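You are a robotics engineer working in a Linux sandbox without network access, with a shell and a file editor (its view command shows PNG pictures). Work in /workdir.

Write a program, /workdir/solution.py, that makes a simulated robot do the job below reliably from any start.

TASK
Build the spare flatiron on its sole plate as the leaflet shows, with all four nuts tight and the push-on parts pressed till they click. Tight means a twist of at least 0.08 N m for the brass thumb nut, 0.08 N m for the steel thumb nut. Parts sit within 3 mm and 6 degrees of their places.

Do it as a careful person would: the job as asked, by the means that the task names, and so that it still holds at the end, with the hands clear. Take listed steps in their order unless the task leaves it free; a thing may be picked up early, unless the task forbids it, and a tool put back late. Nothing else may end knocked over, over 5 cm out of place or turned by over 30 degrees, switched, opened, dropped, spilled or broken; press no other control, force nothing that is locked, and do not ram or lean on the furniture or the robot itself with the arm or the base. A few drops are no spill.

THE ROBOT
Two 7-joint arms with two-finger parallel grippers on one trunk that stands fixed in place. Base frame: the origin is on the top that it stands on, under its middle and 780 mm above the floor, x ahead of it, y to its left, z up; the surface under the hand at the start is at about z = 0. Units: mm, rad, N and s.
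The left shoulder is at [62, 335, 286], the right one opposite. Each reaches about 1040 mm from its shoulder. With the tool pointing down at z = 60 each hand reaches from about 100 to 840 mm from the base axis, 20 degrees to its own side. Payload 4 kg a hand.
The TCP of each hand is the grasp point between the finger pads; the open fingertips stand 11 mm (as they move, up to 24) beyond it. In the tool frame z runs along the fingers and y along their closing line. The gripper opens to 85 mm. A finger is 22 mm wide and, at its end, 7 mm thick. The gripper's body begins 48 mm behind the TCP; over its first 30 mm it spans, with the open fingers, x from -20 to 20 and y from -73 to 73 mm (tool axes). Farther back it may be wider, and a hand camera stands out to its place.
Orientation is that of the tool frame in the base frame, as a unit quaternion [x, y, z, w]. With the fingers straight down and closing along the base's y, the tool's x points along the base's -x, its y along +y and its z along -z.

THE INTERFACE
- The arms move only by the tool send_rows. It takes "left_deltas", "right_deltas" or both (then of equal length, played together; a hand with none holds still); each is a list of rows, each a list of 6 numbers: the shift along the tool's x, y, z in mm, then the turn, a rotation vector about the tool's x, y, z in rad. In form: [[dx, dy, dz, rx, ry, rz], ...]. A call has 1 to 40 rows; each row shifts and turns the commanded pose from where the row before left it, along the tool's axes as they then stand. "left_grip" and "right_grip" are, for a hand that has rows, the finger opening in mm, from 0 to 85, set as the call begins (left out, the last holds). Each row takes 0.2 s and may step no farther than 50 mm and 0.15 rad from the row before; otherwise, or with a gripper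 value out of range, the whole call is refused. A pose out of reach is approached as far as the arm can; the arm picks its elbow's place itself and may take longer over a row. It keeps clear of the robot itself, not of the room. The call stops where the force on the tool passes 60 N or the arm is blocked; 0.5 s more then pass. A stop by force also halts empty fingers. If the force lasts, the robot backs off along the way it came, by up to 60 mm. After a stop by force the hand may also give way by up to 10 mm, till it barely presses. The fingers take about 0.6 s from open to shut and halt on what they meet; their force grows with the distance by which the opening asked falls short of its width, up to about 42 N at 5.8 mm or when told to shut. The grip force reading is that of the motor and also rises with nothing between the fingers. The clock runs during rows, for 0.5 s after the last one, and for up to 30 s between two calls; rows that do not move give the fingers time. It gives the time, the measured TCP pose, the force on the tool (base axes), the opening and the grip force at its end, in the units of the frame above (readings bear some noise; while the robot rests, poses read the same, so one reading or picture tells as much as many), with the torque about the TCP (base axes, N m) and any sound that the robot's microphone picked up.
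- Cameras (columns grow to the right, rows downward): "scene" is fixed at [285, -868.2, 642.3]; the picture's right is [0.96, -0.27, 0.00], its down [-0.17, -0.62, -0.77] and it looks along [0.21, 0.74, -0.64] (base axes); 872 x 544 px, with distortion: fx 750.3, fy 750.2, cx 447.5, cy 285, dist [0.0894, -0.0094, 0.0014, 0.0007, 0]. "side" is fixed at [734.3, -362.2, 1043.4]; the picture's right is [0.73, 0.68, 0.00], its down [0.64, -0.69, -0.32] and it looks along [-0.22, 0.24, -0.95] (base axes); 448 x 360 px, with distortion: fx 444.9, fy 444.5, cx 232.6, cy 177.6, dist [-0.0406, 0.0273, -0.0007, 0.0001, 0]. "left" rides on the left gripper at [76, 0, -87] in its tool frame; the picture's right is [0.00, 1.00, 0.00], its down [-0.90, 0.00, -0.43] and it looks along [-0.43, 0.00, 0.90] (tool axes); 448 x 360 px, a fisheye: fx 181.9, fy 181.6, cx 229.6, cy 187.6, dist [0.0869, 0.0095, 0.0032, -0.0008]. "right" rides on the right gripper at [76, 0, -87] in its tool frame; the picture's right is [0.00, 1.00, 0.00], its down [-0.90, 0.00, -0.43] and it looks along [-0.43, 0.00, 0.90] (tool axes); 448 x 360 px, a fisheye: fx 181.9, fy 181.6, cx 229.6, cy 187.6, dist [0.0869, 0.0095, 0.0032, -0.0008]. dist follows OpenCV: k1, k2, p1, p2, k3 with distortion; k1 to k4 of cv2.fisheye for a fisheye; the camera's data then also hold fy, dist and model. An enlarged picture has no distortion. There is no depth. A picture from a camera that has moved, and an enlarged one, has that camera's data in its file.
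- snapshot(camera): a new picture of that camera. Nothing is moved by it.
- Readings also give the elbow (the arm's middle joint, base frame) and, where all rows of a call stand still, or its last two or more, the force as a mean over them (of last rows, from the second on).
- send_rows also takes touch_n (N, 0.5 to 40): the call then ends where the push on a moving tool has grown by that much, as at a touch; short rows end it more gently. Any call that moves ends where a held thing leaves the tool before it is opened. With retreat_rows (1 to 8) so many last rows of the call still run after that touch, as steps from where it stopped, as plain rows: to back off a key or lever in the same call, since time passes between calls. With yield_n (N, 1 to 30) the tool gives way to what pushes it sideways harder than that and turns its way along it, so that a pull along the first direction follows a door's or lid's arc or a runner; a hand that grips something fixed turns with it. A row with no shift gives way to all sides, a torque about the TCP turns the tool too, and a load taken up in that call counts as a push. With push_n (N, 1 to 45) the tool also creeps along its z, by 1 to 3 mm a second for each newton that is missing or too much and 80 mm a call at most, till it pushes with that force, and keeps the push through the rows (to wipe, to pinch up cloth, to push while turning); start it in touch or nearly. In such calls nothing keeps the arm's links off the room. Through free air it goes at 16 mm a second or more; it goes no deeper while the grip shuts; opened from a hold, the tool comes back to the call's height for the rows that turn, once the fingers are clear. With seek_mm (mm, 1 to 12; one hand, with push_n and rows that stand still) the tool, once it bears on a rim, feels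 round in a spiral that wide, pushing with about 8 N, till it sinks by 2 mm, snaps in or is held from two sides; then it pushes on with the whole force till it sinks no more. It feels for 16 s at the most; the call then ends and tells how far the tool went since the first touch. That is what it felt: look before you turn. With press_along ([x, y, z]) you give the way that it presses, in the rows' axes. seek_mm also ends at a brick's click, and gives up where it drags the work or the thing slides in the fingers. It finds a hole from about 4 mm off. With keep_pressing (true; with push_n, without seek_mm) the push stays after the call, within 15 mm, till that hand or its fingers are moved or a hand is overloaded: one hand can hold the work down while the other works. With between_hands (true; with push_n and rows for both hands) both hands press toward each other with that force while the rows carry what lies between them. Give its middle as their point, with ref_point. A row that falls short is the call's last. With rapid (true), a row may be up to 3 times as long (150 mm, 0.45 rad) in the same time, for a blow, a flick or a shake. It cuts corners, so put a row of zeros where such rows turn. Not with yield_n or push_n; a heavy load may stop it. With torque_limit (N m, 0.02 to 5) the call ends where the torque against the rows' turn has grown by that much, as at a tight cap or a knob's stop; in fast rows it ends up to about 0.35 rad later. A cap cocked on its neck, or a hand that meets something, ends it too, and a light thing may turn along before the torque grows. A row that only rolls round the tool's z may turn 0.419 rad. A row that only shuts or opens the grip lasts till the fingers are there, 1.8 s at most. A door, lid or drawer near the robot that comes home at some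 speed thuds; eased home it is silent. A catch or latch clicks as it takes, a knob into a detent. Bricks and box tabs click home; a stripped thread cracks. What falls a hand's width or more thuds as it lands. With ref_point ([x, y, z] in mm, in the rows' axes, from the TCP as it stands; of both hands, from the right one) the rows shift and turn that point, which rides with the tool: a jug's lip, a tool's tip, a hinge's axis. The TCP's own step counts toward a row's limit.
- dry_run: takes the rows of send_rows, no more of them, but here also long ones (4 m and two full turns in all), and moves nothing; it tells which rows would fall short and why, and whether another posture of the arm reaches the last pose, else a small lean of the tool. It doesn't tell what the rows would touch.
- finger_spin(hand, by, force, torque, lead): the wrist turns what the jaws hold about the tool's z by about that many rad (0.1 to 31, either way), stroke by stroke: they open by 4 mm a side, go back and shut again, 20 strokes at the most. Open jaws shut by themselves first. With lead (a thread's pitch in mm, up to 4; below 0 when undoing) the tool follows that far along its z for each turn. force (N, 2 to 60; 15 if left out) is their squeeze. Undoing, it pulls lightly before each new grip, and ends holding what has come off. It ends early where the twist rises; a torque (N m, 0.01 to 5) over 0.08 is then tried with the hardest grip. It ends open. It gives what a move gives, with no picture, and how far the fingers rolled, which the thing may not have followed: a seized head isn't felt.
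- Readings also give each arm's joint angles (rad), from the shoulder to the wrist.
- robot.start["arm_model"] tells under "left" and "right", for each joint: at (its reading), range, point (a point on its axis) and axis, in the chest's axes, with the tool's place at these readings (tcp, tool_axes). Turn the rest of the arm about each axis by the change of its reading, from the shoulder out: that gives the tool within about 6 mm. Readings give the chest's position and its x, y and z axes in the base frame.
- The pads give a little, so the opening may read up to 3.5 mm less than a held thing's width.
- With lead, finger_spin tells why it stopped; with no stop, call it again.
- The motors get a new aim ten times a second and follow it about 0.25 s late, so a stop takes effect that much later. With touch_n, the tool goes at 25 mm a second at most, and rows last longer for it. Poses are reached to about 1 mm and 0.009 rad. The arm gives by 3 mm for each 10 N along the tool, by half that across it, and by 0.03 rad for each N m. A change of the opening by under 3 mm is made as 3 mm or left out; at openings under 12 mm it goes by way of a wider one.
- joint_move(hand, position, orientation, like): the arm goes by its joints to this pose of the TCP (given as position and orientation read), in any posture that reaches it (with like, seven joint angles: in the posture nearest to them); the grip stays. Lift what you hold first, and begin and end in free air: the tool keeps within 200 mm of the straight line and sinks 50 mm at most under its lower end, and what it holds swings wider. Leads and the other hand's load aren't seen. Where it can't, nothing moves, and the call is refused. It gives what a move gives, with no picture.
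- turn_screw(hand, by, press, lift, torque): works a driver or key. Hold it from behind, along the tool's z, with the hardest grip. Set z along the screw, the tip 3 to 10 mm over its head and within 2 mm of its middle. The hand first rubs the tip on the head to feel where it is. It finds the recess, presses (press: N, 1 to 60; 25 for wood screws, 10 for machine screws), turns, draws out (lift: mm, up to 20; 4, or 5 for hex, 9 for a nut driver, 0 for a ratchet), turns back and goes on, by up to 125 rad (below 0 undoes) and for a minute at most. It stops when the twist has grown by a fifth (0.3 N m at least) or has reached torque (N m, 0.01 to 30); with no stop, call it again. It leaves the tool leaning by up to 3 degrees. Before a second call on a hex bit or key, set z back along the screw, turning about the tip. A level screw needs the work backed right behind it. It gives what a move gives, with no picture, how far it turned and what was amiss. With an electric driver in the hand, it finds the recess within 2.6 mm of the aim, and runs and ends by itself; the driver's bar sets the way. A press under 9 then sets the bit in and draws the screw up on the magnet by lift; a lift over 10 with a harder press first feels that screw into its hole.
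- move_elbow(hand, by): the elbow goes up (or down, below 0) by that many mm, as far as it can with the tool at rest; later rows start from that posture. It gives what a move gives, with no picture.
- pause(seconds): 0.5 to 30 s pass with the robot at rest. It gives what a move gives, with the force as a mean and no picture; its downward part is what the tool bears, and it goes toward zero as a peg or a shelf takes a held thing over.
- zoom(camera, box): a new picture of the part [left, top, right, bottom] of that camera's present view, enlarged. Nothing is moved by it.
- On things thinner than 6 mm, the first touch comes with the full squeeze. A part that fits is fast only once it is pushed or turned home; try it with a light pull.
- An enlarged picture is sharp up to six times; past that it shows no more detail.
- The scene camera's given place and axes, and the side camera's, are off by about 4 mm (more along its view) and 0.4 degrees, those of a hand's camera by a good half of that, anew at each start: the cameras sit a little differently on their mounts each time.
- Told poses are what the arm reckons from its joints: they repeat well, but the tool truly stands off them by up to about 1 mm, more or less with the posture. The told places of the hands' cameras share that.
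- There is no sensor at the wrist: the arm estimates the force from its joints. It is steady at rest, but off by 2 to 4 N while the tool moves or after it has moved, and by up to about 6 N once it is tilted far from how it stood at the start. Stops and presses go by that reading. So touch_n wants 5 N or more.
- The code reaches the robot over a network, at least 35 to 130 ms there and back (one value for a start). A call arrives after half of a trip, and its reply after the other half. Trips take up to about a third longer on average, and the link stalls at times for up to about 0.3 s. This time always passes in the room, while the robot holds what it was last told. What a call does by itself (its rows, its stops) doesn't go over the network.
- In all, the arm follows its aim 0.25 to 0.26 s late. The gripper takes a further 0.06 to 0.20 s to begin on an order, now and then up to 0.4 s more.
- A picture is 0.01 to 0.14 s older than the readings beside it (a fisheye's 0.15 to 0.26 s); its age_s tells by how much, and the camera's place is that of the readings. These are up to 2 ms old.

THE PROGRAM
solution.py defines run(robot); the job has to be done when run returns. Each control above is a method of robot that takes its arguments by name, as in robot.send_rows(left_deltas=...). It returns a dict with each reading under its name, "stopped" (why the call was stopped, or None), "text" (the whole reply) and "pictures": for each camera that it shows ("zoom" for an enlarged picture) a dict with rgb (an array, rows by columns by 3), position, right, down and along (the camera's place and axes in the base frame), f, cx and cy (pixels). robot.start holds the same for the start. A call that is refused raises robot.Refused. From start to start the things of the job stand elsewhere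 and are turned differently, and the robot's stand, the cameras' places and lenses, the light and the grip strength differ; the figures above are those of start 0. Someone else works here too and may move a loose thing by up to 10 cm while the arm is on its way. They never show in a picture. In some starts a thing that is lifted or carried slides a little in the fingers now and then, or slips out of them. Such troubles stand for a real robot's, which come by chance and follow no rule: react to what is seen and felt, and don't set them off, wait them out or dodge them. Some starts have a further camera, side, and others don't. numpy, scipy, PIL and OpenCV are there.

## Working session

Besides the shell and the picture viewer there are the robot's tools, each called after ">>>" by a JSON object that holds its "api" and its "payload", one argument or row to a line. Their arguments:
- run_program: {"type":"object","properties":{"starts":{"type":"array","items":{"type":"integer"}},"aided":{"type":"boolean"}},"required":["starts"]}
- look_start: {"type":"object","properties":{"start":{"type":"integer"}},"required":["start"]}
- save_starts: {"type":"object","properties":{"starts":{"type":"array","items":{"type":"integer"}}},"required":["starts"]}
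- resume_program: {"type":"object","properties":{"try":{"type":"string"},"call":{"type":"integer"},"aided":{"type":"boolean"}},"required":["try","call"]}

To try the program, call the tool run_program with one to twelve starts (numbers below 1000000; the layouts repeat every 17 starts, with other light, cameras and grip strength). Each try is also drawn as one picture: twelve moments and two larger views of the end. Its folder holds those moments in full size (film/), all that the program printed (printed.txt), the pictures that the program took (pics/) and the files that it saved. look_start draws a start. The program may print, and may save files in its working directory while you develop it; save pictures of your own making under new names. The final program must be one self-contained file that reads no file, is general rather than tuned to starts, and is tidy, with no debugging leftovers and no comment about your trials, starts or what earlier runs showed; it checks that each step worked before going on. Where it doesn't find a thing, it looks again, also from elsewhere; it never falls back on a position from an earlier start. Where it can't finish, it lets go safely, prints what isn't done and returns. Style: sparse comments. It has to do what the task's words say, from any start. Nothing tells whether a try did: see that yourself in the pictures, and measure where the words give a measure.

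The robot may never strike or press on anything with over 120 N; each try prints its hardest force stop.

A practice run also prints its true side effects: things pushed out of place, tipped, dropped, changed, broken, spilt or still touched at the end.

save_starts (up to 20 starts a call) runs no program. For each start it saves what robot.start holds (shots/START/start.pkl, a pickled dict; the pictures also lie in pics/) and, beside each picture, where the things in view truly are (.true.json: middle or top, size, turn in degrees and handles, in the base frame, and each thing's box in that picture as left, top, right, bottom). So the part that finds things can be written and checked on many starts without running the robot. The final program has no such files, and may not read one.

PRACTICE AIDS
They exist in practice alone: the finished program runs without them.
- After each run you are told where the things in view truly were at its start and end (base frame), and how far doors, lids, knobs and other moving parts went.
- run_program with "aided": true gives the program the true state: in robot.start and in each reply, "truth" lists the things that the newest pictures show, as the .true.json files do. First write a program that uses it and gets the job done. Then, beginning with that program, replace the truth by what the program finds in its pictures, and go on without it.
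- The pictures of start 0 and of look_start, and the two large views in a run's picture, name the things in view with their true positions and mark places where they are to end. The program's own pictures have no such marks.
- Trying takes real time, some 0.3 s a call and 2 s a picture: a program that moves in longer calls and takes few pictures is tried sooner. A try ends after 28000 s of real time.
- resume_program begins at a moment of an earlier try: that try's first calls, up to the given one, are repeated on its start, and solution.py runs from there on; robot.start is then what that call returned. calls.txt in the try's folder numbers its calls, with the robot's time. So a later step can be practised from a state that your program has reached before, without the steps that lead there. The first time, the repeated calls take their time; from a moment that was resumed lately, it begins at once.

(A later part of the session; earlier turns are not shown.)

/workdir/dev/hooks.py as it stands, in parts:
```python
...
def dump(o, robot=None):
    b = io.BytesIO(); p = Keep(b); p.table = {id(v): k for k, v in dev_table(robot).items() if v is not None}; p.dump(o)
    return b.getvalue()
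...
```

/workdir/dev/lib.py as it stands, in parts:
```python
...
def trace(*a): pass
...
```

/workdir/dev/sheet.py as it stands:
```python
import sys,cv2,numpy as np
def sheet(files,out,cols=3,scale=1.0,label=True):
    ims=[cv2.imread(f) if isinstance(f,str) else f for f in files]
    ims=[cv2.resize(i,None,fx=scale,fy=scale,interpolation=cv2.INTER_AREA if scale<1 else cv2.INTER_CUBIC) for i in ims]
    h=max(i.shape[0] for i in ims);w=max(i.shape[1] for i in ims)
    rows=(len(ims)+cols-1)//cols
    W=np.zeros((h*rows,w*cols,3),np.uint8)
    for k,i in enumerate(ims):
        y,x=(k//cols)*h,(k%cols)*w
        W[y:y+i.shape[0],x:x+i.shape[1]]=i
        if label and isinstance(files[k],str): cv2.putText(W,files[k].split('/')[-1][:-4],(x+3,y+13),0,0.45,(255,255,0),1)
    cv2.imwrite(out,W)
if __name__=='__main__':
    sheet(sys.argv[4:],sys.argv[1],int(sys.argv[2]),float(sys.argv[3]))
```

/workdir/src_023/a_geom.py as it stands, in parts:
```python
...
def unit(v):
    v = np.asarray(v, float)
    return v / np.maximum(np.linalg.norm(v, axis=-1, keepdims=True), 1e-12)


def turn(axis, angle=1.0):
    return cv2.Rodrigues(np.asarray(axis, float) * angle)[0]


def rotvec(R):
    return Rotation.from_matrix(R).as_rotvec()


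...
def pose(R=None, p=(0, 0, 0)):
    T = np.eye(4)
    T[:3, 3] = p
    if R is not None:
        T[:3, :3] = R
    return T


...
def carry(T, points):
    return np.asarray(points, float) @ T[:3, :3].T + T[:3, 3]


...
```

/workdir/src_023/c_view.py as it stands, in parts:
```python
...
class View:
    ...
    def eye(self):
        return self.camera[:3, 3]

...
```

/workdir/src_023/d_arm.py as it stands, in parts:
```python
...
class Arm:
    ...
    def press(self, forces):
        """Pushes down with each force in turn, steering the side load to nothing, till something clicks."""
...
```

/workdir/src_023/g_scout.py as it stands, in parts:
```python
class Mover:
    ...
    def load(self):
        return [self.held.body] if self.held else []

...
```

```bash
cd /workdir; cat src/a_geom.py | sed -n 1,110p; cat dev/sim.py
```

```text
"""Builds the flatiron on its sole plate, in the leaflet's order. Units: mm, rad, N."""
from collections import Counter
from functools import cached_property, lru_cache, partial
from itertools import product

import cv2
import numpy as np
from scipy.spatial import ConvexHull
from scipy.spatial.transform import Rotation

X, Y, Z = np.eye(3)
rad = np.radians


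def unit(v):
    v = np.asarray(v, float)
    return v / np.maximum(np.linalg.norm(v, axis=-1, keepdims=True), 1e-12)


def turn(axis, angle=1.0):
    return cv2.Rodrigues(np.asarray(axis, float) * angle)[0]


def rotvec(R):
    return Rotation.from_matrix(R).as_rotvec()


def angle(a, b):
    return np.arccos(np.clip(np.dot(unit(a), unit(b)), -1, 1))


def pose(R=None, p=(0, 0, 0)):
    T = np.eye(4)
    T[:3, 3] = p
    if R is not None:
        T[:3, :3] = R
    return T


def shift(x, y, z):
    return pose(None, (x, y, z))


def inv(T):
    return pose(T[:3, :3].T, -T[:3, :3].T @ T[:3, 3])


def carry(T, points):
    return np.asarray(points, float) @ T[:3, :3].T + T[:3, 3]


def moved(T, d=(0, 0, 0), w=(0, 0, 0)):
    """T shifted by d and turned by w about its own origin, both in base axes."""
    return pose(turn(w) @ T[:3, :3], T[:3, 3] + d)


def swing(a, b):
    """The smallest rotation that takes direction a to direction b."""
    axis = np.cross(unit(a), unit(b))
    if np.linalg.norm(axis) < 1e-9:
        axis = np.cross(a, X if abs(unit(a)[0]) < 0.9 else Y)
    return turn(unit(axis), angle(a, b))


def downward(yaw):
    c, s = np.cos(yaw), np.sin(yaw)
    return np.array([[c, s, 0], [s, -c, 0], [0, 0, -1.0]])


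def heading(v):
    return np.arctan2(v[1], v[0])


def wrap(a):
    return (a + np.pi) % (2 * np.pi) - np.pi


def apart(A, B):
    """Distance and angle between two poses."""
    return np.linalg.norm(A[:3, 3] - B[:3, 3]), np.linalg.norm(rotvec(A[:3, :3].T @ B[:3, :3]))


def carry_all(poses, points):
    return np.einsum('nij,mj->nmi', poses[:, :3, :3], points) + poses[:, None, :3, 3]


def thinned(items, most):
    return items[np.linspace(0, len(items) - 1, min(most, len(items))).round().astype(int)]


def well_spread(points, count):
    """Indices of so many of the points, far from one another."""
    chosen, gaps = [0], np.inf
    while len(chosen) < count:
        gaps = np.minimum(gaps, np.linalg.norm(points - points[chosen[-1]], axis=1))
        chosen.append(gaps.argmax())
    return chosen


def circle(r, n=32):
    a = np.arange(n) * 2 * np.pi / n
    return r * np.c_[np.cos(a), np.sin(a)]


def oblong(hx, hy, r, n=3):
    points = []
    for k, (sx, sy) in enumerate(((1, 1), (-1, 1), (-1, -1), (1, -1))):
        a = (k + np.linspace(0, 1, n + 1)) * np.pi / 2
        points.append(np.c_[sx * (hx - r) + r * np.cos(a), sy * (hy - r) + r * np.sin(a)])
    return np.vstack(points)
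"""sim.py LAYOUT[:seed[:faults]] ...: whole job on a kinematic robot with truth-based perception and a swept collision check"""
exec(open('/workdir/dev/lib.py').read()); exec(open('/workdir/dev/truth.py').read())
import traceback, os, resource
VERBOSE=os.environ.get('V'); S=None; BLANK=np.zeros((448,448,3),np.uint8)
_say=say
def say(*a):
    if a[0]=='plan': S.plans.append(f"{S.step.split()[0][:5]}{'*' if a[1] else ''}:{a[2][0]}{a[4]:.0f}/{np.degrees(angle(a[6],-Z)):.0f}/m{a[10]:.1f}")
    if VERBOSE or a[0] in('TROUBLE','REFUSED','HIT','FAULT') or 'Traceback' in str(a[0]): _say(f'  [{S.n} {S.step} {S.t:.0f}s]',*a)
    if a[0]=='drag':
        _say('drag',*a[1:]); b=min(S.W.bodies[2:],key=lambda b:np.linalg.norm(b.middle-S.B.active.pose[:3,3]+[0,0,30])); b.pose=moved(b.pose,a[2]*[.5,.5,0]); S.settle(b)
def nut_truth(*a): pass
def checkpoint(name,B): S.step=name; S.B=B; S.marks.append((name,S.t))
class Refused(Exception): pass
class Sim:
    Refused=Refused
    def __init__(s,n,seed,faults):
        global S; S=s
        s.n,s.rng,s.faults,s.t,s.step,s.marks,s.hits,s.calls,s.picks=n,np.random.default_rng(seed),faults,0,'',[],[],Counter(),Counter()
        s.plans=[]; s.start=Fake(n).start; s.now={k:v for k,v in s.start.items() if k!='pictures'}
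        rig=Rig(s); s.arms={a.side:a for a in rig.arms}
        global sight_board; sight_board=lambda rig:np.eye(4)
        s.W=W=true_world(rig,shot_truth(n)).world
        s.sole=W.bodies[0]
        KINDS={st.kind.name:st.kind for st in LEAFLET.values()}; f=f'/workdir/dev/seen/{n}.pkl'
        if os.path.exists(f):
            F,L=pickle.load(open(f,'rb')); L=[(KINDS[k],W.board.pose@inv(F)@T,sc) for k,T,sc in L]
            W.bodies=[b for b in W.bodies if b.kind not in(CAP,SLEEVE)]+[Body(k,max([l for l in L if l[0] is k],key=lambda l:l[2])[1]) for k in (CAP,SLEEVE) if any(l[0] is k for l in L)]
            for b in W.bodies[2:]:
                for k,T,sc in L:
                    t=angle(T[:3,2],Z)
                    if k is b.kind and b.tilt>.05 and np.linalg.norm(carry(T,k.middle)-b.middle)<4 and min(abs(t-b.tilt),abs(np.pi-t-b.tilt))<.25: b.pose=pose(T[:3,:3],b.middle-T[:3,:3]@k.middle); break
        for k in (CAP,SLEEVE):
            if not any(b.kind is k for b in W.bodies):
                b=Body(k,np.eye(4)); W.bodies.append(b); s.scatter(b,carry(W.board.pose,(0,-60,0)),330,min(rests(k),key=lambda R:abs(R[2,2])))
        for b in W.bodies[2:]:
            if b.kind is HANDLE and b.tilt>.5: s.settle(b)
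        sight_board=lambda rig:moved(W.board.pose,[*s.rng.normal(0,3,2),0],[0,0,s.rng.normal(0,.01)])
        s.T={k:a.pose for k,a in s.arms.items()}; s.q={k:a.reading('joint angles') for k,a in s.arms.items()}
        s.w={k:85. for k in s.arms}; s.held={k:None for k in s.arms}; s.on={}; s.elbow={k:a.reading('elbow') for k,a in s.arms.items()}
    def settle(s,b): b.pose=resting(b.kind,at_rest(b.kind,b.pose[:3,:3]),np.r_[b.middle[:2],s.W.floor(b.middle)])
    def scatter(s,b,p,span,R):
        for _ in range(500):
            b.pose=pose(turn(Z,s.rng.uniform(0,7))@R,p+[*s.rng.uniform(-span,span,2),0]); s.settle(b)
            loc=carry(inv(s.W.board.pose),b.middle)
            if abs(loc[0])<360 and -150<loc[1]<100 and s.W.clearance(b.pose[None],b.kind.balls,bodies=[o for o in s.W.bodies if o is not b],cap=30)[0]>12: return
        raise RuntimeError('no place')
    def ik(s,side,T,q):
        Q,room,el,_=(v[0] for v in s.arms[side].solve(T[None],rad(np.arange(-80,81,4))))
        cost=np.abs(Q-q); 
        if abs(q[1])<.35: cost[:,:3]*=.2
        if abs(q[5])<.3: cost[:,[4,6]]*=.2
        c=np.where(room>0,np.square(cost).sum(1)+.02*np.tile(rad(np.arange(-80,81,4)),2)**2,99); k=c.argmin()
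        return (Q[k],el[k]) if room[k]>0 and cost[k].max()<1 else None
    def reply(s,stopped=None,**k):
        for side in s.arms:
            s.now.update({f'{side}_position':s.T[side][:3,3].tolist(),f'{side}_orientation':Rotation.from_matrix(s.T[side][:3,:3]).as_quat().tolist(),
              f'{side}_width':s.w[side],f'{side}_joint angles':s.q[side].tolist(),f'{side}_elbow':list(s.elbow[side])})
        return {**s.now,'stopped':stopped,'text':'',**k}
    def dry_run(s,**a):
        s.calls['dry']+=1; s.t+=.15; (key,rows),=a.items(); side=key[:-7]; T,q=s.T[side],s.q[side]
        assert len(rows)<=40
        for r in rows:
            n=int(max(np.linalg.norm(r[:3])/40,np.linalg.norm(r[3:])/.14))+1
            for i in range(1,n+1):
                o=s.ik(side,T@pose(turn(np.array(r[3:])*i/n),np.array(r[:3])*i/n),q)
                if o is None: return {'text':'short'}
                q=o[0]
            T=T@pose(turn(r[3:]),r[:3])
        return {'text':'ok'}
    def seat(s,b):
        """the leaflet step and true seat that the body is over"""
        for name,st in LEAFLET.items():
            if st.kind is b.kind and (not st.host or st.host in s.on) and s.on.get(name,b) is b:
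                F=(s.on[st.host] if st.host else s.sole).pose@st.seat
                if np.linalg.norm((F-b.pose)[:2,3])<2.5 and b.tilt<.06: return name,st,F
    def check(s,side,poses,widths,what):
        h=s.held[side]; poses=np.array(poses); widths=np.round(np.array(widths)/2)*2; others=[b for b in s.W.bodies if not h or b is not h[0]]
        for w in set(widths):
            P=poses[widths==w]; B=gripper_balls(w,w)
            for b in [s.W.board,s.W.behind]+others:
                if b is not s.W.board and b is not s.W.behind and np.linalg.norm(P[:,:3,3]-b.middle,axis=1).min()>b.kind.radius+330: continue
                c=s.W.clearance(P,B,bodies=[b],cap=1); own=np.linalg.norm(P[c.argmin(),:3,3]-b.middle)<b.kind.radius+22 and b.kind is getattr(LEAFLET.get(s.step),'kind',0)
                if c.min()<(-2.5 if own else -.6): s.hit(f'{side} hand w{w:.0f} vs {b.kind.name} {c.min():.1f} at {P[c.argmin(),:3,3].round()} tool {P[c.argmin(),:3,2].round(1)}')
        if h:
            b=h[0]; P=poses@inv(h[1]); keep=b.pose; pts=thinned(b.shape.skin[:,:3],400); pts=np.c_[pts,0*pts[:,0]]
            free=[]
            for T in P: b.pose=T; free.append(not s.seat(b))
            b.pose=keep; P=P[free]
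            for o in [s.W.board,s.W.behind]+others if len(P) else []:
                c=s.W.clearance(P,pts,bodies=[o],cap=1)
                if c.min()<-1.5 and np.linalg.norm((P[c.argmin()]-h[2])[:2,3])>2: s.hit(f'{b.kind.name} vs {o.kind.name} {c.min():.1f} {what}')
    def hit(s,m):
        if not s.hits or s.hits[-1].split()[:5]!=m.split()[:5]: say('HIT',m,[f.name for f in traceback.extract_stack() if '/src/' in f.filename][-5:-2])
        s.hits.append(m)
    def shut(s,side,goal):
        T=s.T[side]
        if s.held[side]:
            if goal>s.w[side]:
                b=s.held[side][0]; s.held[side]=None; s.release(b); s.w[side]=goal
            return
        s.w[side],old=goal,s.w[side]
        if goal>=old: return
        for b in s.W.bodies[2:]:
            p=carry(inv(T)@b.pose,np.vstack([b.shape.skin[:,:3],b.shape.corners])); p=p[(np.abs(p[:,0])<11)&(p[:,2]<tip(min(85,max(goal,12))))&(p[:,2]>-15)&(np.abs(p[:,1])<old/2+1)]
            if len(p) and np.ptp(p[:,1])>goal:
                w=np.ptp(p[:,1]); p=p[p[:,2]<tip(w)]
                if not len(p): continue
                s.w[side]=w=np.ptp(p[:,1])
                if b.kind.fit=='screw' and b in s.on.values(): s.nut=b; return
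                b.pose=moved(b.pose,-T[:3,1]*(p[:,1].max()+p[:,1].min())/2)
                s.held[side]=(b,inv(b.pose)@T,b.pose); s.on={k:v for k,v in s.on.items() if v is not b}; s.picks[s.step]+=1; return
    def release(s,b):
        o=s.seat(b)
        if o and (b.pose-o[2])[2,3]<o[1].rise+1:
            s.on[o[0]]=b; yaw=heading(b.pose[:3,0]); b.pose=pose(turn(Z,yaw),o[2][:3,3]+[0,0,5.3*(b.kind.fit=='screw')])
        else:
            gap=carry(b.pose,b.shape.corners)[:,2].min()-9
            if gap>6: say('HIT',f'{b.kind.name} let go {gap:.0f} over the board'); s.hits.append('drop')
            s.settle(b)
    def send_rows(s,touch_n=None,**a):
        s.calls['rows']+=1
        side='left' if 'left_deltas' in a else 'right'; rows=a[f'{side}_deltas']; T=s.T[side]; stopped=None
        if not 0<len(rows)<=40: raise Refused('rows')
        for r in rows:
            if np.linalg.norm(r[:3])>50 or np.linalg.norm(r[3:])>(.419 if not any(r[:5]) else .15): raise Refused(f'step {r}')
        w0=s.w[side]; s.nut=None if a.get(f'{side}_grip',0)>w0 else getattr(s,'nut',None)
        if f'{side}_grip' in a: s.shut(side,a[f'{side}_grip'])
        poses,widths,k=[T],[w0],0; s.t+=.65
        for r in rows:
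            r=np.array(r); n=int(max(np.linalg.norm(r[:3])/(.5 if touch_n else 4),np.linalg.norm(r[3:])/.05))+1; A=T; s.t+=max(.2,np.linalg.norm(r[:3])/25*bool(touch_n))
            if r.any():
                o=s.ik(side,A@pose(turn(r[3:]),r[:3]),s.q[side])
                if o is None: say('HIT','fell short',[f.name for f in traceback.extract_stack() if '/src/' in f.filename][-5:-2]); s.hits.append('short'); break
                s.q[side],s.elbow[side]=o
            h=s.held[side]
            for i in range(1,n+1):
                T=A@pose(turn(r[3:]*i/n),r[:3]*i/n); poses.append(T); widths.append(w0+(s.w[side]-w0)*np.clip((k+i/n-1)/3,0,1))
                if h: h[0].pose=T@inv(h[1])
                if touch_n and T[2,3]<poses[-2][2,3]:
                    if h:
                        o=s.seat(h[0]); c=carry(h[0].pose,h[0].shape.corners)
                        if o and (h[0].pose-o[2])[2,3]<{'screw':5.3,'push':1,'loose':0}[h[0].kind.fit] or (c[:,2]-s.W.floor(c,0)).min()<0 or s.W.clearance(T[None],gripper_balls(round(s.w[side]),round(s.w[side])),bodies=[s.W.board])[0]<0: stopped='touch'
                    elif s.w[side]<3 and s.W.clearance(T[None],gripper_balls(0,0),bodies=s.W.bodies)[0]<0: stopped='touch'
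                if stopped: break
            if s.nut is not None and r[5]>0:
                F=s.seat(s.nut)[2]; s.nut.pose[2,3]=max(F[2,3],s.nut.pose[2,3]-r[5]/2/np.pi*.8); s.nut.turns=getattr(s.nut,'turns',0)+r[5]/2/np.pi
            k+=1
            if h and not stopped and np.linalg.norm(r[:3])>10 and s.rng.random()<.006*s.faults:
                say('FAULT','drop',h[0].kind.name); s.check(side,poses,widths,''); poses,widths=[T],widths[-1:]; s.held[side]=None; s.w[side]=0; stopped='the held thing left the tool'
                R=rests(h[0].kind); s.scatter(h[0],h[0].middle,60+h[0].kind.radius,R[s.rng.integers(len(R))])
            if stopped: break
        s.T[side]=T; s.check(side,poses,[s.w[side]]*len(poses) if s.held[side] else widths,'')
        if not s.held[side] and len(rows)>6 and s.rng.random()<.02*s.faults and T[2,3]>60:
            bs=[b for b in s.W.bodies[2:] if b.kind is getattr(LEAFLET.get(s.step),'kind',0) and b not in s.on.values()]
            if bs:
                b=min(bs,key=lambda b:np.linalg.norm(b.middle-T[:3,3])); say('FAULT','moved',b.kind.name); s.scatter(b,b.middle,70,at_rest(b.kind,b.pose[:3,:3]))
        return s.reply(stopped)
    def joint_move(s,hand,position,orientation,like=None):
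        s.calls['joint']+=1; T=pose(Rotation.from_quat(orientation).as_matrix(),position); s.t+=4
        Q,room,el,_=(v[0] for v in s.arms[hand].solve(T[None]))
        if room.max()<=0: raise Refused('reach')
        k=np.where(room>0,np.abs(Q-(s.q[hand] if like is None else like)).sum(1),99).argmin()
        s.T[hand],s.q[hand],s.elbow[hand]=T,Q[k],el[k]
        if s.held[hand]: s.held[hand][0].pose=T@inv(s.held[hand][1])
        return s.reply()
    def move_elbow(s,hand,by):
        s.t+=2; Q,room,el,_=(v[0] for v in s.arms[hand].solve(s.T[hand][None]))
        k=np.where((room>0)&(Q[:,5]*s.q[hand][5]>0)&(np.abs(Q-s.q[hand])[:,4:].max(1)<2.5),el[:,2],0).argmax()
        if room[k]>0: s.q[hand],s.elbow[hand]=Q[k],el[k]
        return s.reply()
    def zoom(s,camera,box):
        s.calls['zoom']+=1; s.t+=.15; L=s.start['pictures'][camera]; C=s.T[camera]@MOUNT
        assert box[2]>box[0] and box[3]>box[1]
        u=(np.array([(box[0],box[1]),(box[2],box[1]),(box[0],box[3]),(box[2],box[3]),((box[0]+box[2])/2,(box[1]+box[3])/2)],float)-[L['cx'],L['cy']])/L['f']
        r=np.linalg.norm(u,axis=1,keepdims=True)+1e-9; a=r/(1+.087*r*r); p=u/r*np.tan(np.minimum(a,1.3))
        f=448/np.ptp(p[:4],axis=0).max(); m=(p[:4].min(0)+p[:4].max(0))/2
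        return {'pictures':{'zoom':dict(rgb=BLANK,f=f,cx=224-f*m[0],cy=224-f*m[1],position=C[:3,3],right=C[:3,0],down=C[:3,1],along=C[:3,2])},'text':'','stopped':None}
def truth_near(shape,T,views,reach):
    F=np.eye(4)
    if views and views[0].camera is views[0].__dict__.get('mount_of',MOUNT): F=inv(S.T[views[0].side])
    mid=np.mean(shape.bounds,0); out=[]
    for b in [S.W.board]+S.W.bodies:
        if b.shape is shape:
            P=F@b.pose
            if b.kind is SPACER and P[:3,2]@T[:3,2]<0: b.pose=flipped(SPACER,b.pose); P=F@b.pose
            if b.kind.turns==0: R=swing(T[:3,2],P[:3,2])@T[:3,:3]; P=pose(R,P[:3,3])
            if b.kind.turns==2 and P[:3,0]@T[:3,0]<0: P=P@pose(turn(Z,np.pi))
            d=np.linalg.norm(carry(P,thinned(shape.corners,20))-carry(T,thinned(shape.corners,20)),axis=1).mean()
            scr=[(o.shape,F@o.pose,0) for o in S.W.bodies if o is not b] if b is not S.W.board else []
            if d<reach and sum(len(visible_edges(shape,P,v,scr)[0]) for v in views)>10: out.append((d,P))
    return min(out,key=lambda o:o[0])[1] if out else None
def noisy(T,k=1): return moved(T,S.rng.normal(0,.2*k,3))
def fit(shape,T,views,reaches,spread,axes=None,screens=(),pivot=None,start=None):
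    P=truth_near(shape,T,views,1.5*reaches[0]); return T if P is None else noisy(P)
def support(shape,T,views,screens=(),reach=.5): return .8 if truth_near(shape,T,views,1.5) is not None else .1
def refined(body,views,screens,floors,reach): return fit(body.shape,body.pose,views,(reach,),0)
def judged(kind,T,views,screens):
    b=Body(kind,T); b.score=b.evidence=.75 if truth_near(kind.shape,T,views,1.5) is not None else .2; return b
def balance(*a): return np.ones(3)
def slid(body,views): return body.pose
def upside_down(body,views): return False if any(abs(unit(v.eye-body.middle)@body.pose[:3,2])>.45 for v in views) else None
def search(views,world,kinds,region,hints=(),focus=(),bar=LIKELY):
    found=[]
    for b in S.W.bodies[2:]:
        p=carry(inv(world.board.pose),b.middle)[:2]
        if b.kind in kinds and not(focus and b.kind.large) and (p>region[0]).all() and (p<region[1]).all() and len(showing(views,b.middle,0))>1 and not any(h and h[0] is b for h in S.held.values()):
            n=Body(b.kind,noisy(b.pose,1 if focus else 3)); n.score=n.evidence=.75
            if all(overlap(n,o)<=.1 for o in world.bodies): found.append(n)
    return found,[]
Arm.calibrate=lambda s:True
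def _press(arm,forces):
    S.t+=1.3*len(forces)
    if S.rng.random()<(.5 if len(forces)<4 else .9): arm.rig.clicks+=1
Arm.press=_press
for a in sys.argv[1:] if sys.argv[0].endswith("sim.py") else []:
    n,seed,faults=(list(map(int,a.split(':')))+[0,0])[:3]; t0=time.process_time()
    robot=Sim(n,seed,faults); run(robot)
    print(a,f'on {len(S.on)} sim {S.t:.0f}s cpu {time.process_time()-t0:.0f}s mem {resource.getrusage(0).ru_maxrss//1024}',dict(S.calls),'hits',len(S.hits),'picks',{k:v for k,v in S.picks.items() if v>1},'turns',[round(float(getattr(b,'turns',0)),1) for b in S.on.values() if b.kind.fit=='screw'],flush=True)
    if os.environ.get('P'): print('    ',*[p for p in S.plans if '*' not in p or '/0/' not in p or float(p.split('/m')[1])<3.5])
```

```bash
cd /workdir; export OMP_NUM_THREADS=1; cat dev/lib.py; cat > dev/t_press.py <<'EOF'
exec(open('/workdir/dev/lib.py').read())
import re,glob,ast
st=pickle.load(open('/workdir/shots/0/start.pkl','rb'))
def fk(side,q):
    m=st['arm_model'][side]; T=pose(np.array(m['tool_axes']).T,m['tcp']); ax=[]; A=np.eye(4)
    for at,p,a,v in zip(m['at'],m['point'],m['axis'],q):
        ax.append((carry(A,p),A[:3,:3]@a)); R=turn(unit(a),v-at); A=A@pose(R,p-R@np.array(p))
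    T=A@T
    J=np.array([np.r_[np.cross(a,T[:3,3]-p),a] for p,a in ax]).T
    return T,J
def vec(s): return np.array([float(x) for x in s.split()])
data=[]
for d in sorted(glob.glob('/workdir/runs/023_*')):
    tr={}
    for l in open(d+'/trace.txt'):
        m=re.match(r'(\d+) .*send_rows \{.(left|right).*?(\[.*?\]) (\[.*?\]) (\S+) (\[.*?\]) (\[.*?\])',l)
        if m: tr[int(m[1])]=(m[2],*[np.array(ast.literal_eval(m[k])) for k in (3,4,6)])
    first=None
    for l in open(d+'/log.txt'):
        if '=====' in l: step=l.split('===== ')[1].split(' real')[0]
        m=re.match(r'\[(\d+) .*press (\d+) \[(.*?)\] \[(.*?)\] \[(.*?)\] (\S+)',l)
        if m:
            c=int(m[1])
            if int(m[2]) in(8,12): first=c-1
            side=tr[c][0]; T0,_=fk(side,tr[first][3]); T,J=fk(side,tr[c][3])
            data.append(dict(run=d[-2:],step=step,side=side,T=T,J=J,load=vec(m[3]),aim=vec(m[4]),pos=vec(m[5]),rot=rotvec(T[:3,:3]@T0[:3,:3].T),w=float(m[6]),F=int(m[2])))
print(len(data))
for x in data:
    if x['load'][2]>30 or x['w']>1 and x['load'][2]>20 and x['step'] in('spindle','handle'):
        sh=np.array(st['arm_model'][x['side']]['point'][1]); out=unit((x['T'][:3,3]-sh)*[1,1,0]); t=np.cross(Z,out); B=np.array([out,t,Z]); df=x['pos']-x['aim']
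        print(x['run'],x['step'][:7],x['side'],x['w'],'r',round(np.linalg.norm((x['T'][:3,3]-sh)[:2])),'toolz',(B@x['T'][:3,2]).round(2),'load',B@x['load'],'defl',(B@df).round(1),'slant',round((B@df)[0]/df[2],2),'pos',(B@x['pos']).round(1),'rot/N',(B@x['rot']/x['load'][2]*1000).round(2))
A,b=[],[]
for x in data:
    if x['load'][2]>12:
        p=x['T'][:3,2]*20; w=np.r_[x['load'],np.cross(p,x['load'])]; tau=x['J'].T@w
        W=np.r_[1,1,1,150,150,150]; A.append(x['J']*tau*W[:,None]); b.append(np.r_[x['pos']-x['aim'],x['rot']]*W)
A,b=np.vstack(A),np.concatenate(b); c=np.linalg.lstsq(A,b,rcond=None)[0]; print('stiff Nm/rad',1/c/1000,'res',(b-A@c).reshape(-1,6).std(0))
pickle.dump(data,open('/tmp/press.pkl','wb'))
EOF
python3 dev/t_press.py
```

```text
import sys,pickle,glob,time,json
import numpy as np
def say(*a): print(*[np.round(x,2) if isinstance(x,(np.ndarray,float,np.floating)) else x for x in a])
def trace(*a): pass
def show(*a,**k): pass
for f in sorted(glob.glob('/workdir/src/[a-z]_*.py')): exec(compile(open(f).read(),f,'exec'))
sys.path.insert(0,'/workdir/dev')
from sheet import sheet
np.set_printoptions(suppress=True,linewidth=200,precision=2)
class Fake:
    Refused=KeyError
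    def __init__(s,n): s.start=pickle.load(open(f'/workdir/shots/{n}/start.pkl','rb'))
def report(*a): pass
380
18 spindle right 11.5 r 511 toolz [ 0.07  0.98 -0.19] load [-1.36 -1.49 22.1 ] defl [ 1.5 -0.2 12.1] slant 0.13 pos [-0.4 -0.3 -1.9] rot/N [ 0.7  -0.45 -0.14]
18 handle right 24.9 r 514 toolz [ 0.01 -0.   -1.  ] load [-2.81  0.56 21.1 ] defl [ 2.  -0.5 13.8] slant 0.15 pos [-0.  -0.4 -1.2] rot/N [-0.03 -0.2   0.09]
18 cap right 0.0 r 568 toolz [ 0.02 -0.   -1.  ] load [-4.36 -0.48 32.  ] defl [ 4.  -0.1 23.9] slant 0.17 pos [ 0.2 -0.1 -1.7] rot/N [ 0.03 -0.6   0.03]
19 spindle right 12.0 r 508 toolz [-0.01  0.01 -1.  ] load [-4.15 -0.44 20.7 ] defl [ 2.   0.3 12.6] slant 0.16 pos [-0.3  0.3 -1.6] rot/N [-0.11 -0.36  0.05]
19 knob right 0.0 r 507 toolz [ 0.02  0.   -1.  ] load [-5.21  0.76 38.  ] defl [ 4.2 -0.4 22.7] slant 0.19 pos [ 0.  -0.4 -2.3] rot/N [ 0.06 -0.36  0.01]
19 handle right 24.9 r 506 toolz [ 0.  0. -1.] load [-2.75 -0.23 23.1 ] defl [ 1.8 -0.2 13.9] slant 0.13 pos [ 0.   0.  -0.3] rot/N [ 0.02 -0.13 -0.05]
20 spindle right 12.1 r 505 toolz [ 0.33  0.92 -0.19] load [-2.42 -1.63 22.8 ] defl [ 1.4 -0.2 12.2] slant 0.11 pos [-0.5 -0.2 -2. ] rot/N [ 0.84 -0.71  0.12]
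20 knob right 0.0 r 514 toolz [ 0.01  0.   -1.  ] load [-4.6   0.13 37.8 ] defl [ 4.5 -0.8 23. ] slant 0.2 pos [ 0.7 -1.  -2.2] rot/N [ 0.03 -0.31 -0.  ]
20 handle right 24.8 r 511 toolz [ 0.  0. -1.] load [-1.64  1.32 22.5 ] defl [ 1.6 -0.5 13.7] slant 0.12 pos [-0.4 -0.4 -1.1] rot/N [ 0.03 -0.1   0.23]
22 spindle right 12.2 r 500 toolz [ 0.36  0.5  -0.78] load [-0.7  -0.13 23.6 ] defl [ 1.9 -0.2 12.4] slant 0.15 pos [ 0.1 -0.3 -1.8] rot/N [ 0.49 -0.83  0.14]
22 knob right 0.0 r 512 toolz [ 0.02  0.   -1.  ] load [-6.2  -0.16 37.9 ] defl [ 4.4  0.5 22.8] slant 0.19 pos [ 0.1  0.6 -2.2] rot/N [-0.02 -0.55  0.07]
22 handle right 24.7 r 511 toolz [-0.   -0.01 -1.  ] load [-1.49  0.34 22.  ] defl [ 2.8 -0.1 13.7] slant 0.21 pos [ 0.6  0.  -0.4] rot/N [ 0.03  0.02 -0.09]
22 handle right 0.0 r 511 toolz [ 0.01 -0.   -1.  ] load [-5.62  0.26 36.6 ] defl [ 3.8 -0.  23.6] slant 0.16 pos [-0.2  0.1 -1.3] rot/N [-0.05 -0.33  0.07]
22 bulb right 0.0 r 565 toolz [ 0.02  0.   -1.  ] load [-2.86 -0.49 31.2 ] defl [ 3.3 -0.3 23.7] slant 0.14 pos [-0.4 -0.3 -1.9] rot/N [ 0.04 -0.77 -0.01]
23 spindle right 12.0 r 513 toolz [ 0.01  0.   -1.  ] load [-3.73 -0.86 21.6 ] defl [ 2.7 -0.1 13.4] slant 0.2 pos [ 0.5 -0.2 -0.8] rot/N [-0.11 -0.38  0.09]
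23 spindle right 0.0 r 516 toolz [ 0.02  0.   -1.  ] load [-3.64 -0.07 37.2 ] defl [ 6.2  0.3 23.9] slant 0.26 pos [ 2.5  0.4 -1.5] rot/N [-0.07 -0.68 -0.08]
23 spindle right 0.0 r 516 toolz [ 0.03  0.   -1.  ] load [-4.96  0.17 44.7 ] defl [ 7.5  0.5 29.1] slant 0.26 pos [ 2.6  0.5 -1.7] rot/N [-0.1  -0.69 -0.  ]
23 spindle right 0.0 r 516 toolz [ 0.03  0.   -1.  ] load [-4.89  0.6  52.1 ] defl [ 9.   0.4 33.5] slant 0.27 pos [ 2.9  0.5 -1.8] rot/N [-0.07 -0.67 -0.04]
23 spindle right 0.0 r 516 toolz [ 0.02 -0.   -1.  ] load [-2.43 -0.45 36.9 ] defl [ 6.4 -0.1 23.3] slant 0.28 pos [ 2.7 -0.1 -1.5] rot/N [-0.14 -0.69  0.02]
23 spindle right 0.0 r 518 toolz [ 0.03 -0.01 -1.  ] load [-2.19 -0.63 45.  ] defl [ 9.1 -1.  28.6] slant 0.32 pos [ 4.3 -1.  -1.8] rot/N [-0.13 -0.8   0.03]
23 spindle right 0.0 r 519 toolz [ 0.04 -0.01 -1.  ] load [-0.69 -1.97 50.6 ] defl [11.6 -1.6 33.1] slant 0.35 pos [ 6.  -1.8 -1.7] rot/N [-0.15 -0.86  0.01]
23 handle right 24.8 r 514 toolz [ 0. -0. -1.] load [-3.2   0.36 23.5 ] defl [ 2.3  0.  14.2] slant 0.16 pos [ 0.   0.  -0.3] rot/N [ 0.05 -0.1   0.05]
23 handle right 0.0 r 514 toolz [ 0.01 -0.   -1.  ] load [-5.4   1.08 37.6 ] defl [ 3.7  0.3 22.8] slant 0.16 pos [-0.5  0.2 -1.2] rot/N [ 0.02 -0.25 -0.18]
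25 spindle right 11.6 r 499 toolz [ 0.27  0.57 -0.77] load [-1.97 -0.96 21.2 ] defl [ 1.7 -0.1 12.2] slant 0.14 pos [-0.3 -0.  -1.6] rot/N [ 0.61 -0.67  0.1 ]
25 handle right 24.9 r 508 toolz [ 0.  0. -1.] load [-2.37  0.5  24.7 ] defl [ 2.  -0.3 13.3] slant 0.15 pos [-0.2 -0.2 -1.1] rot/N [ 0.03 -0.13  0.06]
25 bulb right 0.0 r 562 toolz [ 0.02 -0.   -1.  ] load [-4.05 -1.05 31.6 ] defl [ 3.8 -0.3 23.8] slant 0.16 pos [-0.1  0.1 -1.9] rot/N [ 0.01 -0.73  0.  ]
26 spindle left 11.9 r 549 toolz [ 0.04  0.79 -0.62] load [-1.6  -1.36 20.1 ] defl [ 2.  -0.1 12.2] slant 0.16 pos [-0.  -0.3 -1.3] rot/N [ 1.02 -0.51  0.25]
26 spindle left 0.0 r 554 toolz [ 0.03  0.   -1.  ] load [-2.59 -0.51 35.4 ] defl [ 6.6  1.1 23.9] slant 0.27 pos [ 3.   0.8 -1.5] rot/N [ 0.03 -0.69 -0.03]
26 spindle left 0.0 r 554 toolz [ 0.03  0.   -1.  ] load [-3.45  0.33 44.4 ] defl [ 8.3  1.3 30.2] slant 0.28 pos [ 3.5  0.9 -1.5] rot/N [ 0.03 -0.64  0.04]
26 spindle left 0.0 r 554 toolz [ 0.04  0.   -1.  ] load [-4.03  0.1  52.2 ] defl [ 9.7  1.2 35. ] slant 0.28 pos [ 3.8  0.9 -1.5] rot/N [ 0.04 -0.67  0.03]
26 spindle left 0.0 r 554 toolz [ 0.03  0.   -1.  ] load [-4.43  1.46 34.4 ] defl [ 7.3  0.  24.2] slant 0.3 pos [ 3.3  0.2 -1.4] rot/N [ 0.07 -0.77  0.1 ]
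26 spindle left 0.0 r 555 toolz [ 0.04  0.   -1.  ] load [-4.95  1.15 44.9 ] defl [ 9.7  0.1 31. ] slant 0.31 pos [ 4.2  0.5 -1.6] rot/N [ 0.07 -0.73  0.07]
26 spindle left 0.0 r 555 toolz [ 0.04  0.   -1.  ] load [-5.23  1.18 51.1 ] defl [11.4  0.  35.4] slant 0.32 pos [ 4.7  0.5 -1.6] rot/N [ 0.08 -0.74  0.07]
26 handle right 24.8 r 513 toolz [ 0.    0.01 -1.  ] load [-3.37  0.47 23.2 ] defl [ 2.3 -0.4 14.6] slant 0.16 pos [ 0.3 -0.3 -0.3] rot/N [ 0.03 -0.07 -0.07]
26 handle right 0.0 r 512 toolz [ 0.01  0.   -1.  ] load [-4.25  1.13 36.9 ] defl [ 4.  -0.2 23. ] slant 0.17 pos [-0.   0.1 -1.2] rot/N [ 0.02 -0.31  0.08]
26 bulb right 0.0 r 567 toolz [ 0.02 -0.   -1.  ] load [-2.84  1.88 31.5 ] defl [ 4.6  0.  23.5] slant 0.2 pos [ 0.7  0.2 -2. ] rot/N [-0.2  -0.76  0.02]
28 spindle right 11.5 r 510 toolz [ 0.07  0.98 -0.19] load [-2.39 -1.41 21.7 ] defl [ 1.7 -0.2 12.9] slant 0.13 pos [-0.3 -0.1 -1.8] rot/N [ 1.02 -0.44  0.12]
28 handle right 25.0 r 512 toolz [ 0.01  0.01 -1.  ] load [-2.13  0.81 21.9 ] defl [ 2.  -0.4 14. ] slant 0.14 pos [-0.1 -0.3 -0.7] rot/N [ 0.17 -0.29  0.15]
28 bulb right 0.0 r 567 toolz [ 0.02  0.   -1.  ] load [-3.94 -1.42 32.4 ] defl [ 4.1  0.3 23.4] slant 0.17 pos [-0.1 -0.1 -1.9] rot/N [-0.02 -0.71  0.3 ]
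29 spindle right 11.6 r 502 toolz [ 0.18  0.97 -0.19] load [ 0.16 -0.91 20.6 ] defl [ 1.6 -0.2 12.7] slant 0.12 pos [-0.5 -0.3 -1.7] rot/N [ 0.81 -0.37  0.1 ]
29 handle right 24.9 r 507 toolz [ 0.01 -0.   -1.  ] load [-1.71  1.39 22.4 ] defl [ 1.7 -0.1 13.4] slant 0.13 pos [-0.3 -0.  -0.8] rot/N [ 0.37 -0.18  0.21]
29 bulb right 0.0 r 562 toolz [ 0.03  0.   -1.  ] load [-2.57  0.28 31.7 ] defl [ 4.3  0.1 24.3] slant 0.18 pos [ 0.1 -0.1 -1.7] rot/N [ 0.11 -0.85  0.2 ]
30 spindle right 12.0 r 511 toolz [ 0.08  0.98 -0.19] load [-0.25 -1.28 22.8 ] defl [ 1.8 -0.1 13.2] slant 0.14 pos [-0.2 -0.1 -1.2] rot/N [ 1.1  -0.5  -0.01]
30 spindle right 0.0 r 516 toolz [ 0.02  0.   -1.  ] load [-1.87  0.5  37.6 ] defl [ 6.1  0.8 23.7] slant 0.26 pos [ 2.7  0.9 -1.7] rot/N [ 0.08 -0.71  0.06]
30 spindle right 0.0 r 516 toolz [ 0.03  0.   -1.  ] load [-2.36  0.5  44.9 ] defl [ 7.7  0.9 28.7] slant 0.27 pos [ 3.3  1.1 -1.8] rot/N [ 0.07 -0.65  0.06]
30 spindle right 0.0 r 517 toolz [ 0.03  0.   -1.  ] load [-2.59  1.03 51.3 ] defl [ 9.1  1.1 33.3] slant 0.27 pos [ 3.8  1.3 -1.7] rot/N [ 0.08 -0.71  0.03]
30 spindle right 0.0 r 515 toolz [ 0.02  0.   -1.  ] load [-2.43  1.42 36.3 ] defl [ 7.   1.1 23.7] slant 0.3 pos [ 3.4  1.4 -1.5] rot/N [ 0.01 -0.79  0.01]
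30 spindle right 0.0 r 516 toolz [ 0.03  0.   -1.  ] load [-2.53  1.12 45.1 ] defl [ 8.8  1.1 29.5] slant 0.3 pos [ 4.1  1.5 -1.6] rot/N [ 0.01 -0.83  0.02]
30 spindle right 0.0 r 518 toolz [ 0.04  0.   -1.  ] load [-1.61  1.18 52.9 ] defl [11.8  1.1 34. ] slant 0.35 pos [ 6.2  1.7 -1.4] rot/N [ 0.01 -0.91  0.02]
30 handle right 24.7 r 511 toolz [ 0.    0.01 -1.  ] load [-2.95  1.04 23.8 ] defl [ 1.8 -0.1 14.1] slant 0.13 pos [-0.1 -0.  -0.6] rot/N [-0.04 -0.06 -0.08]
30 bulb right 0.0 r 566 toolz [ 0.02  0.   -1.  ] load [-3.44 -0.92 31.5 ] defl [ 3.4 -0.1 23.6] slant 0.14 pos [-0.3 -0.3 -2. ] rot/N [-0.03 -0.7   0.04]
32 spindle right 11.7 r 504 toolz [ 0.34  0.92 -0.2 ] load [-0.76 -1.3  21.9 ] defl [ 1.1 -0.6 11. ] slant 0.1 pos [-0.5 -0.5 -2.1] rot/N [ 0.78 -0.55 -0.06]
32 knob right 0.0 r 513 toolz [ 0.02  0.   -1.  ] load [-4.33 -0.67 37.  ] defl [ 4.5 -0.2 23.4] slant 0.19 pos [ 0.1 -0.1 -2.2] rot/N [-0.01 -0.52 -0.03]
32 handle right 24.7 r 512 toolz [-0. -0. -1.] load [-2.77  0.79 20.6 ] defl [ 1.8 -0.3 12.7] slant 0.14 pos [-0.3 -0.3 -1.5] rot/N [ 0.01 -0.12  0.09]
32 bulb right 0.0 r 565 toolz [ 0.02 -0.   -1.  ] load [-2.54 -0.71 31.7 ] defl [ 4.2  0.1 24. ] slant 0.17 pos [ 0.2  0.2 -1.6] rot/N [ 0.01 -0.73  0.03]
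33 spindle right 11.8 r 510 toolz [ 0.08  0.98 -0.2 ] load [ 0.44 -1.14 21.8 ] defl [ 1.5  0.5 12.7] slant 0.12 pos [-0.4  0.4 -1.9] rot/N [ 0.51 -0.29  0.02]
33 handle right 24.8 r 511 toolz [-0. -0. -1.] load [-1.12 -0.17 21.6 ] defl [ 2.  -0.7 13.6] slant 0.15 pos [-0.1 -0.6 -1.2] rot/N [ 0.11 -0.09  0.03]
33 bulb right 0.0 r 565 toolz [ 0.02  0.   -1.  ] load [-2.94  0.09 30.6 ] defl [ 3.  -0.3 23.8] slant 0.13 pos [-0.7 -0.3 -1.9] rot/N [ 0.16 -0.75 -0.02]
stiff Nm/rad [-1036.34   411.16  1737.65 -2722.95   504.77   386.89     0.74] res [0.81 0.86 1.47 1.39 0.77 0.5 ]
```

```bash
cd /workdir; for d in runs/023_start*; do echo "## $d"; awk '/===== thermostat/{p=1} /===== block/{p=0} p' $d/log.txt | grep -E "=====|inspect \[|pins \[|TROUBLE|touch \[|realign" | grep -v views | cut -c1-130; done
```

```text
## runs/023_start18
[469 908s] ===== thermostat real 2740 cpu 195
[525 1000s] pins [ 0.09  0.25 -0.15] [-0.   -0.   -0.31] 0.73 2
[530 1006s] touch [ 0.34 -0.09  0.5 ] [-1.8 -0.1  0.3]
[538 1012s] inspect [0.07 0.17 0.91] [-4.4   2.5  -0.05] 0.86
[538 1012s] ===== spindle real 2942 cpu 227
[570 1082s] pins [ 0.89 -0.03 -0.64] [-0.  0. -0.] 0.32 2
[575 1088s] touch [-0.67  0.58  1.22] [-1.3 -0.3 -5.2]
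[587 1103s] inspect [-0.36  0.24  0.24] [0.21 0.28 0.19] 0.9
## runs/023_start19
[519 951s] ===== thermostat real 2691 cpu 160
[552 1012s] pins [0.37 0.29 0.14] [ 0.    0.   -0.49] 0.77 2
[557 1018s] touch [0.14 0.23 0.1 ] [ 1.9  0.5 -0.9]
[567 1028s] inspect [0.3  0.23 0.64] [-5.27  3.26  0.06] 0.8
[567 1028s] TROUBLE thermostat it is not on its pins
[578 1051s] realign pressure plate [0.76, 0.66] 1.32 0.01
[616 1154s] pins [-0.16 -0.41  0.42] [ 0.    0.   -0.54] 0.75 2
[621 1159s] touch [-0.14  0.02 -0.1 ] [ 1.6 -1.9 -0.6]
[629 1165s] inspect [-0.21  0.94 -1.78] [-1.38  0.68 -0.87] 0.61
[629 1165s] ===== spindle real 3062 cpu 217
[662 1231s] pins [0.98 0.31 0.1 ] [-0.  0. -0.] 0.23 2
[662 1231s] TROUBLE spindle its pins are not where they were
[683 1259s] realign pressure plate [0.74, 0.64] 0.92 0.0
[712 1301s] pins [1.06 0.85 0.02] [-0.  0.  0.] 0.46 2
[717 1306s] touch [ 0.01 -0.29  1.27] [ 1.7 -1.5  1. ]
[729 1319s] inspect [-0.47 -0.52 -0.48] [-0.08  0.44  0.  ] 0.86
## runs/023_start20
[489 899s] ===== thermostat real 2704 cpu 169
[518 964s] pins [ 0.26 -0.04 -0.24] [-0.   -0.   -0.62] 0.75 2
[523 968s] touch [ 0.63 -0.21 -0.11] [-0.9  0.3  1.1]
[531 976s] inspect [ 0.66 -0.49  1.68] [-2.54  2.81 -0.48] 0.76
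[531 976s] ===== spindle real 2833 cpu 182
[698 1312s] pins [ 0.36  0.12 -0.34] [-0.  0. -0.] 0.33 2
[703 1317s] touch [-0.06  0.11  1.18] [5.6 0.6 0.9]
[718 1336s] inspect [-0.39  0.15  0.13] [-0.01  0.26  0.21] 0.87
## runs/023_start22
[494 923s] ===== thermostat real 2680 cpu 166
[523 980s] pins [0.21 0.19 0.13] [ 0.    0.   -0.79] 0.75 2
[528 985s] touch [ 0.01 -0.03 -0.12] [-1.   1.7  0.3]
[536 992s] inspect [-0.11  0.1  -0.71] [-1.72  1.47 -0.02] 0.69
[536 992s] ===== spindle real 2818 cpu 191
[566 1045s] pins [-0.06  0.27 -0.98] [-0.  0.  0.] 0.52 2
[571 1050s] touch [0.38 0.48 3.03] [0.3 0.9 0. ]
[586 1068s] inspect [ 0.57 -0.73  1.69] [-0.23  0.27 -0.12] 0.91
## runs/023_start23
[493 909s] ===== thermostat real 2533 cpu 160
[552 1027s] pins [-0.02 -0.38 -0.41] [ 0.    0.   -1.17] 0.77 2
[557 1032s] touch [-0.13  0.19 -0.43] [-0.7 -1.1  2.5]
[565 1039s] inspect [0.05 0.38 0.22] [-2.2   3.8   0.14] 0.88
[565 1039s] ===== spindle real 2759 cpu 185
[625 1140s] pins [0.97 0.52 0.22] [0. 0. 0.] 0.6 2
[630 1145s] touch [-0.53 -0.17  1.28] [-1.6 -1.4  0. ]
[642 1159s] inspect [-0.1  -0.12  0.92] [-0.12  0.29  0.03] 0.87
[660 1184s] inspect [-0.29 -0.23  1.18] [-0.68  0.32  0.03] 0.89
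[678 1209s] inspect [-0.26 -0.24  1.73] [-0.71  0.24  0.02] 0.89
## runs/023_start25
[541 1000s] ===== thermostat real 2750 cpu 174
[599 1095s] pins [ 0.25 -0.26  0.63] [ 0.   0.  -0.6] 0.75 2
[604 1101s] touch [0.45 0.5  0.06] [-0.2 -0.7  0.7]
[612 1107s] inspect [0.36 0.23 0.29] [-0.16  0.46 -0.11] 0.88
[612 1107s] ===== spindle real 2943 cpu 199
[644 1185s] pins [0.03 0.16 0.45] [-0.  0. -0.] 0.8 2
[649 1190s] touch [0.47 0.55 0.68] [-0.7 -0.2  0.7]
[664 1207s] inspect [ 0.25 -0.63 -0.53] [-0.27 -0.42 -0.03] 0.74
## runs/023_start26
[460 834s] ===== thermostat real 2408 cpu 164
[492 908s] pins [-0.02 -0.23 -0.86] [ 0.    0.   -0.94] 0.76 2
[497 914s] touch [0.33 0.4  1.15] [ 1.9 -0.9  2. ]
[505 919s] inspect [-0.14  0.15  0.98] [ 0.02 -0.29 -0.  ] 0.9
[505 919s] ===== spindle real 2557 cpu 184
[564 1048s] pins [0.38 0.49 0.55] [-0.  0.  0.] 0.79 2
[569 1053s] touch [ 0.36 -0.28  1.39] [-0.6  1.6  3. ]
[581 1068s] inspect [0.25 0.79 0.65] [-0.73  0.72  0.06] 0.79
[599 1092s] inspect [0.11 0.51 0.52] [-1.1   0.71  0.03] 0.69
[617 1117s] inspect [0.5  0.75 0.55] [-0.61  0.54  0.01] 0.81
## runs/023_start28
[464 876s] ===== thermostat real 2638 cpu 165
[524 986s] pins [ 0.43  0.05 -0.07] [ 0.    0.   -0.96] 0.76 2
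[529 991s] touch [0.52 0.43 1.1 ] [-0.5 -0.1  3.6]
[537 998s] inspect [ 0.27 -0.02  0.42] [-2.18  2.38  0.34] 0.75
[537 998s] ===== spindle real 2861 cpu 192
[570 1064s] pins [ 0.99 -0.41 -0.1 ] [-0.  0. -0.] 0.3 2
[575 1070s] touch [-0.43  0.73  0.78] [-2.3 -0.1  1.2]
[587 1085s] inspect [-0.52  0.63 -0.09] [0.28 0.29 0.03] 0.9
## runs/023_start29
[477 866s] ===== thermostat real 2599 cpu 175
[509 925s] pins [-0.09  0.1   0.42] [ 0.    0.   -0.96] 0.78 2
[514 930s] touch [ 0.24  0.41 -0.76] [-0.2 -0.9  1.4]
[522 936s] inspect [ 0.33  0.29 -0.27] [-0.34  0.32 -0.12] 0.86
[522 936s] ===== spindle real 2728 cpu 190
[552 985s] pins [ 0.4  -0.61 -0.21] [-0.  0. -0.] 0.81 2
[557 990s] touch [-0.33  0.64  0.36] [-0.2  2.1  2.1]
[569 1004s] inspect [ 0.35 -0.05  0.24] [ 0.32 -0.81 -0.09] 0.69
## runs/023_start30
[456 815s] ===== thermostat real 2577 cpu 184
[479 851s] pins [ 0.1  -0.14 -0.75] [ 0.    0.   -1.11] 0.75 2
[484 856s] touch [0.35 0.28 0.5 ] [0.3 1.2 1.6]
[492 861s] inspect [0.35 0.28 0.08] [-1.86  2.35  0.5 ] 0.71
[492 861s] ===== spindle real 2685 cpu 200
[507 885s] TROUBLE spindle the part is not where it was
[518 899s] realign pressure plate [0.85, 0.74] 1.34 0.0
[594 1046s] pins [ 1.13 -0.47  0.14] [-0.  0. -0.] 0.33 2
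[600 1053s] touch [-0.27  0.88  0.63] [-0.7  1.7  2.7]
[612 1068s] inspect [-0.25  0.25  2.02] [-0.19  0.11  0.16] 0.81
[630 1092s] inspect [-1.01  0.58  2.03] [0.25 0.45 0.09] 0.89
[648 1115s] inspect [-0.63  0.61  1.88] [0.46 0.4  0.24] 0.79
## runs/023_start32
[475 904s] ===== thermostat real 2645 cpu 169
[675 1272s] pins [0.27 0.02 0.21] [ 0.    0.   -1.26] 0.75 2
[680 1278s] touch [ 0.7  -0.14  0.31] [ 0.1 -1.7  2.3]
[688 1284s] inspect [0.68 0.11 0.35] [-2.16  1.46  0.01] 0.93
[688 1284s] ===== spindle real 3295 cpu 289
[752 1400s] pins [ 0.69 -0.04 -0.21] [-0.  0. -0.] 0.47 2
[757 1405s] touch [-0.4   0.53  1.49] [-1.7 -5.   2.2]
[772 1423s] inspect [-0.78  0.38 -0.32] [0.19 0.35 0.07] 0.89
## runs/023_start33
[482 825s] ===== thermostat real 2597 cpu 167
[514 876s] pins [-0.26 -0.2  -1.06] [ 0.    0.   -0.33] 0.78 2
[519 881s] touch [ 0.24 -0.6   0.38] [-1.   0.3  2.5]
[527 888s] inspect [0.32 0.12 0.18] [-5.48  2.99 -0.45] 0.77
[527 888s] TROUBLE thermostat it is not on its pins
[538 912s] realign pressure plate [0.82, 0.72] 0.66 0.01
[570 982s] pins [-0.27 -0.03 -0.05] [ 0.    0.   -0.49] 0.75 2
[575 988s] touch [0.29 0.49 0.07] [ 0.3 -0.8  1.4]
[583 994s] inspect [0.21 0.78 0.98] [-3.17  1.83 -0.13] 0.84
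[583 994s] ===== spindle real 2907 cpu 221
[611 1045s] pins [-0.1   0.13 -0.51] [-0.  0. -0.] 0.4 2
[616 1050s] touch [0.43 0.09 1.51] [ 0.7 -1.7  3.8]
[628 1066s] inspect [0.11 0.21 0.63] [0.27 0.4  0.01] 0.78
```

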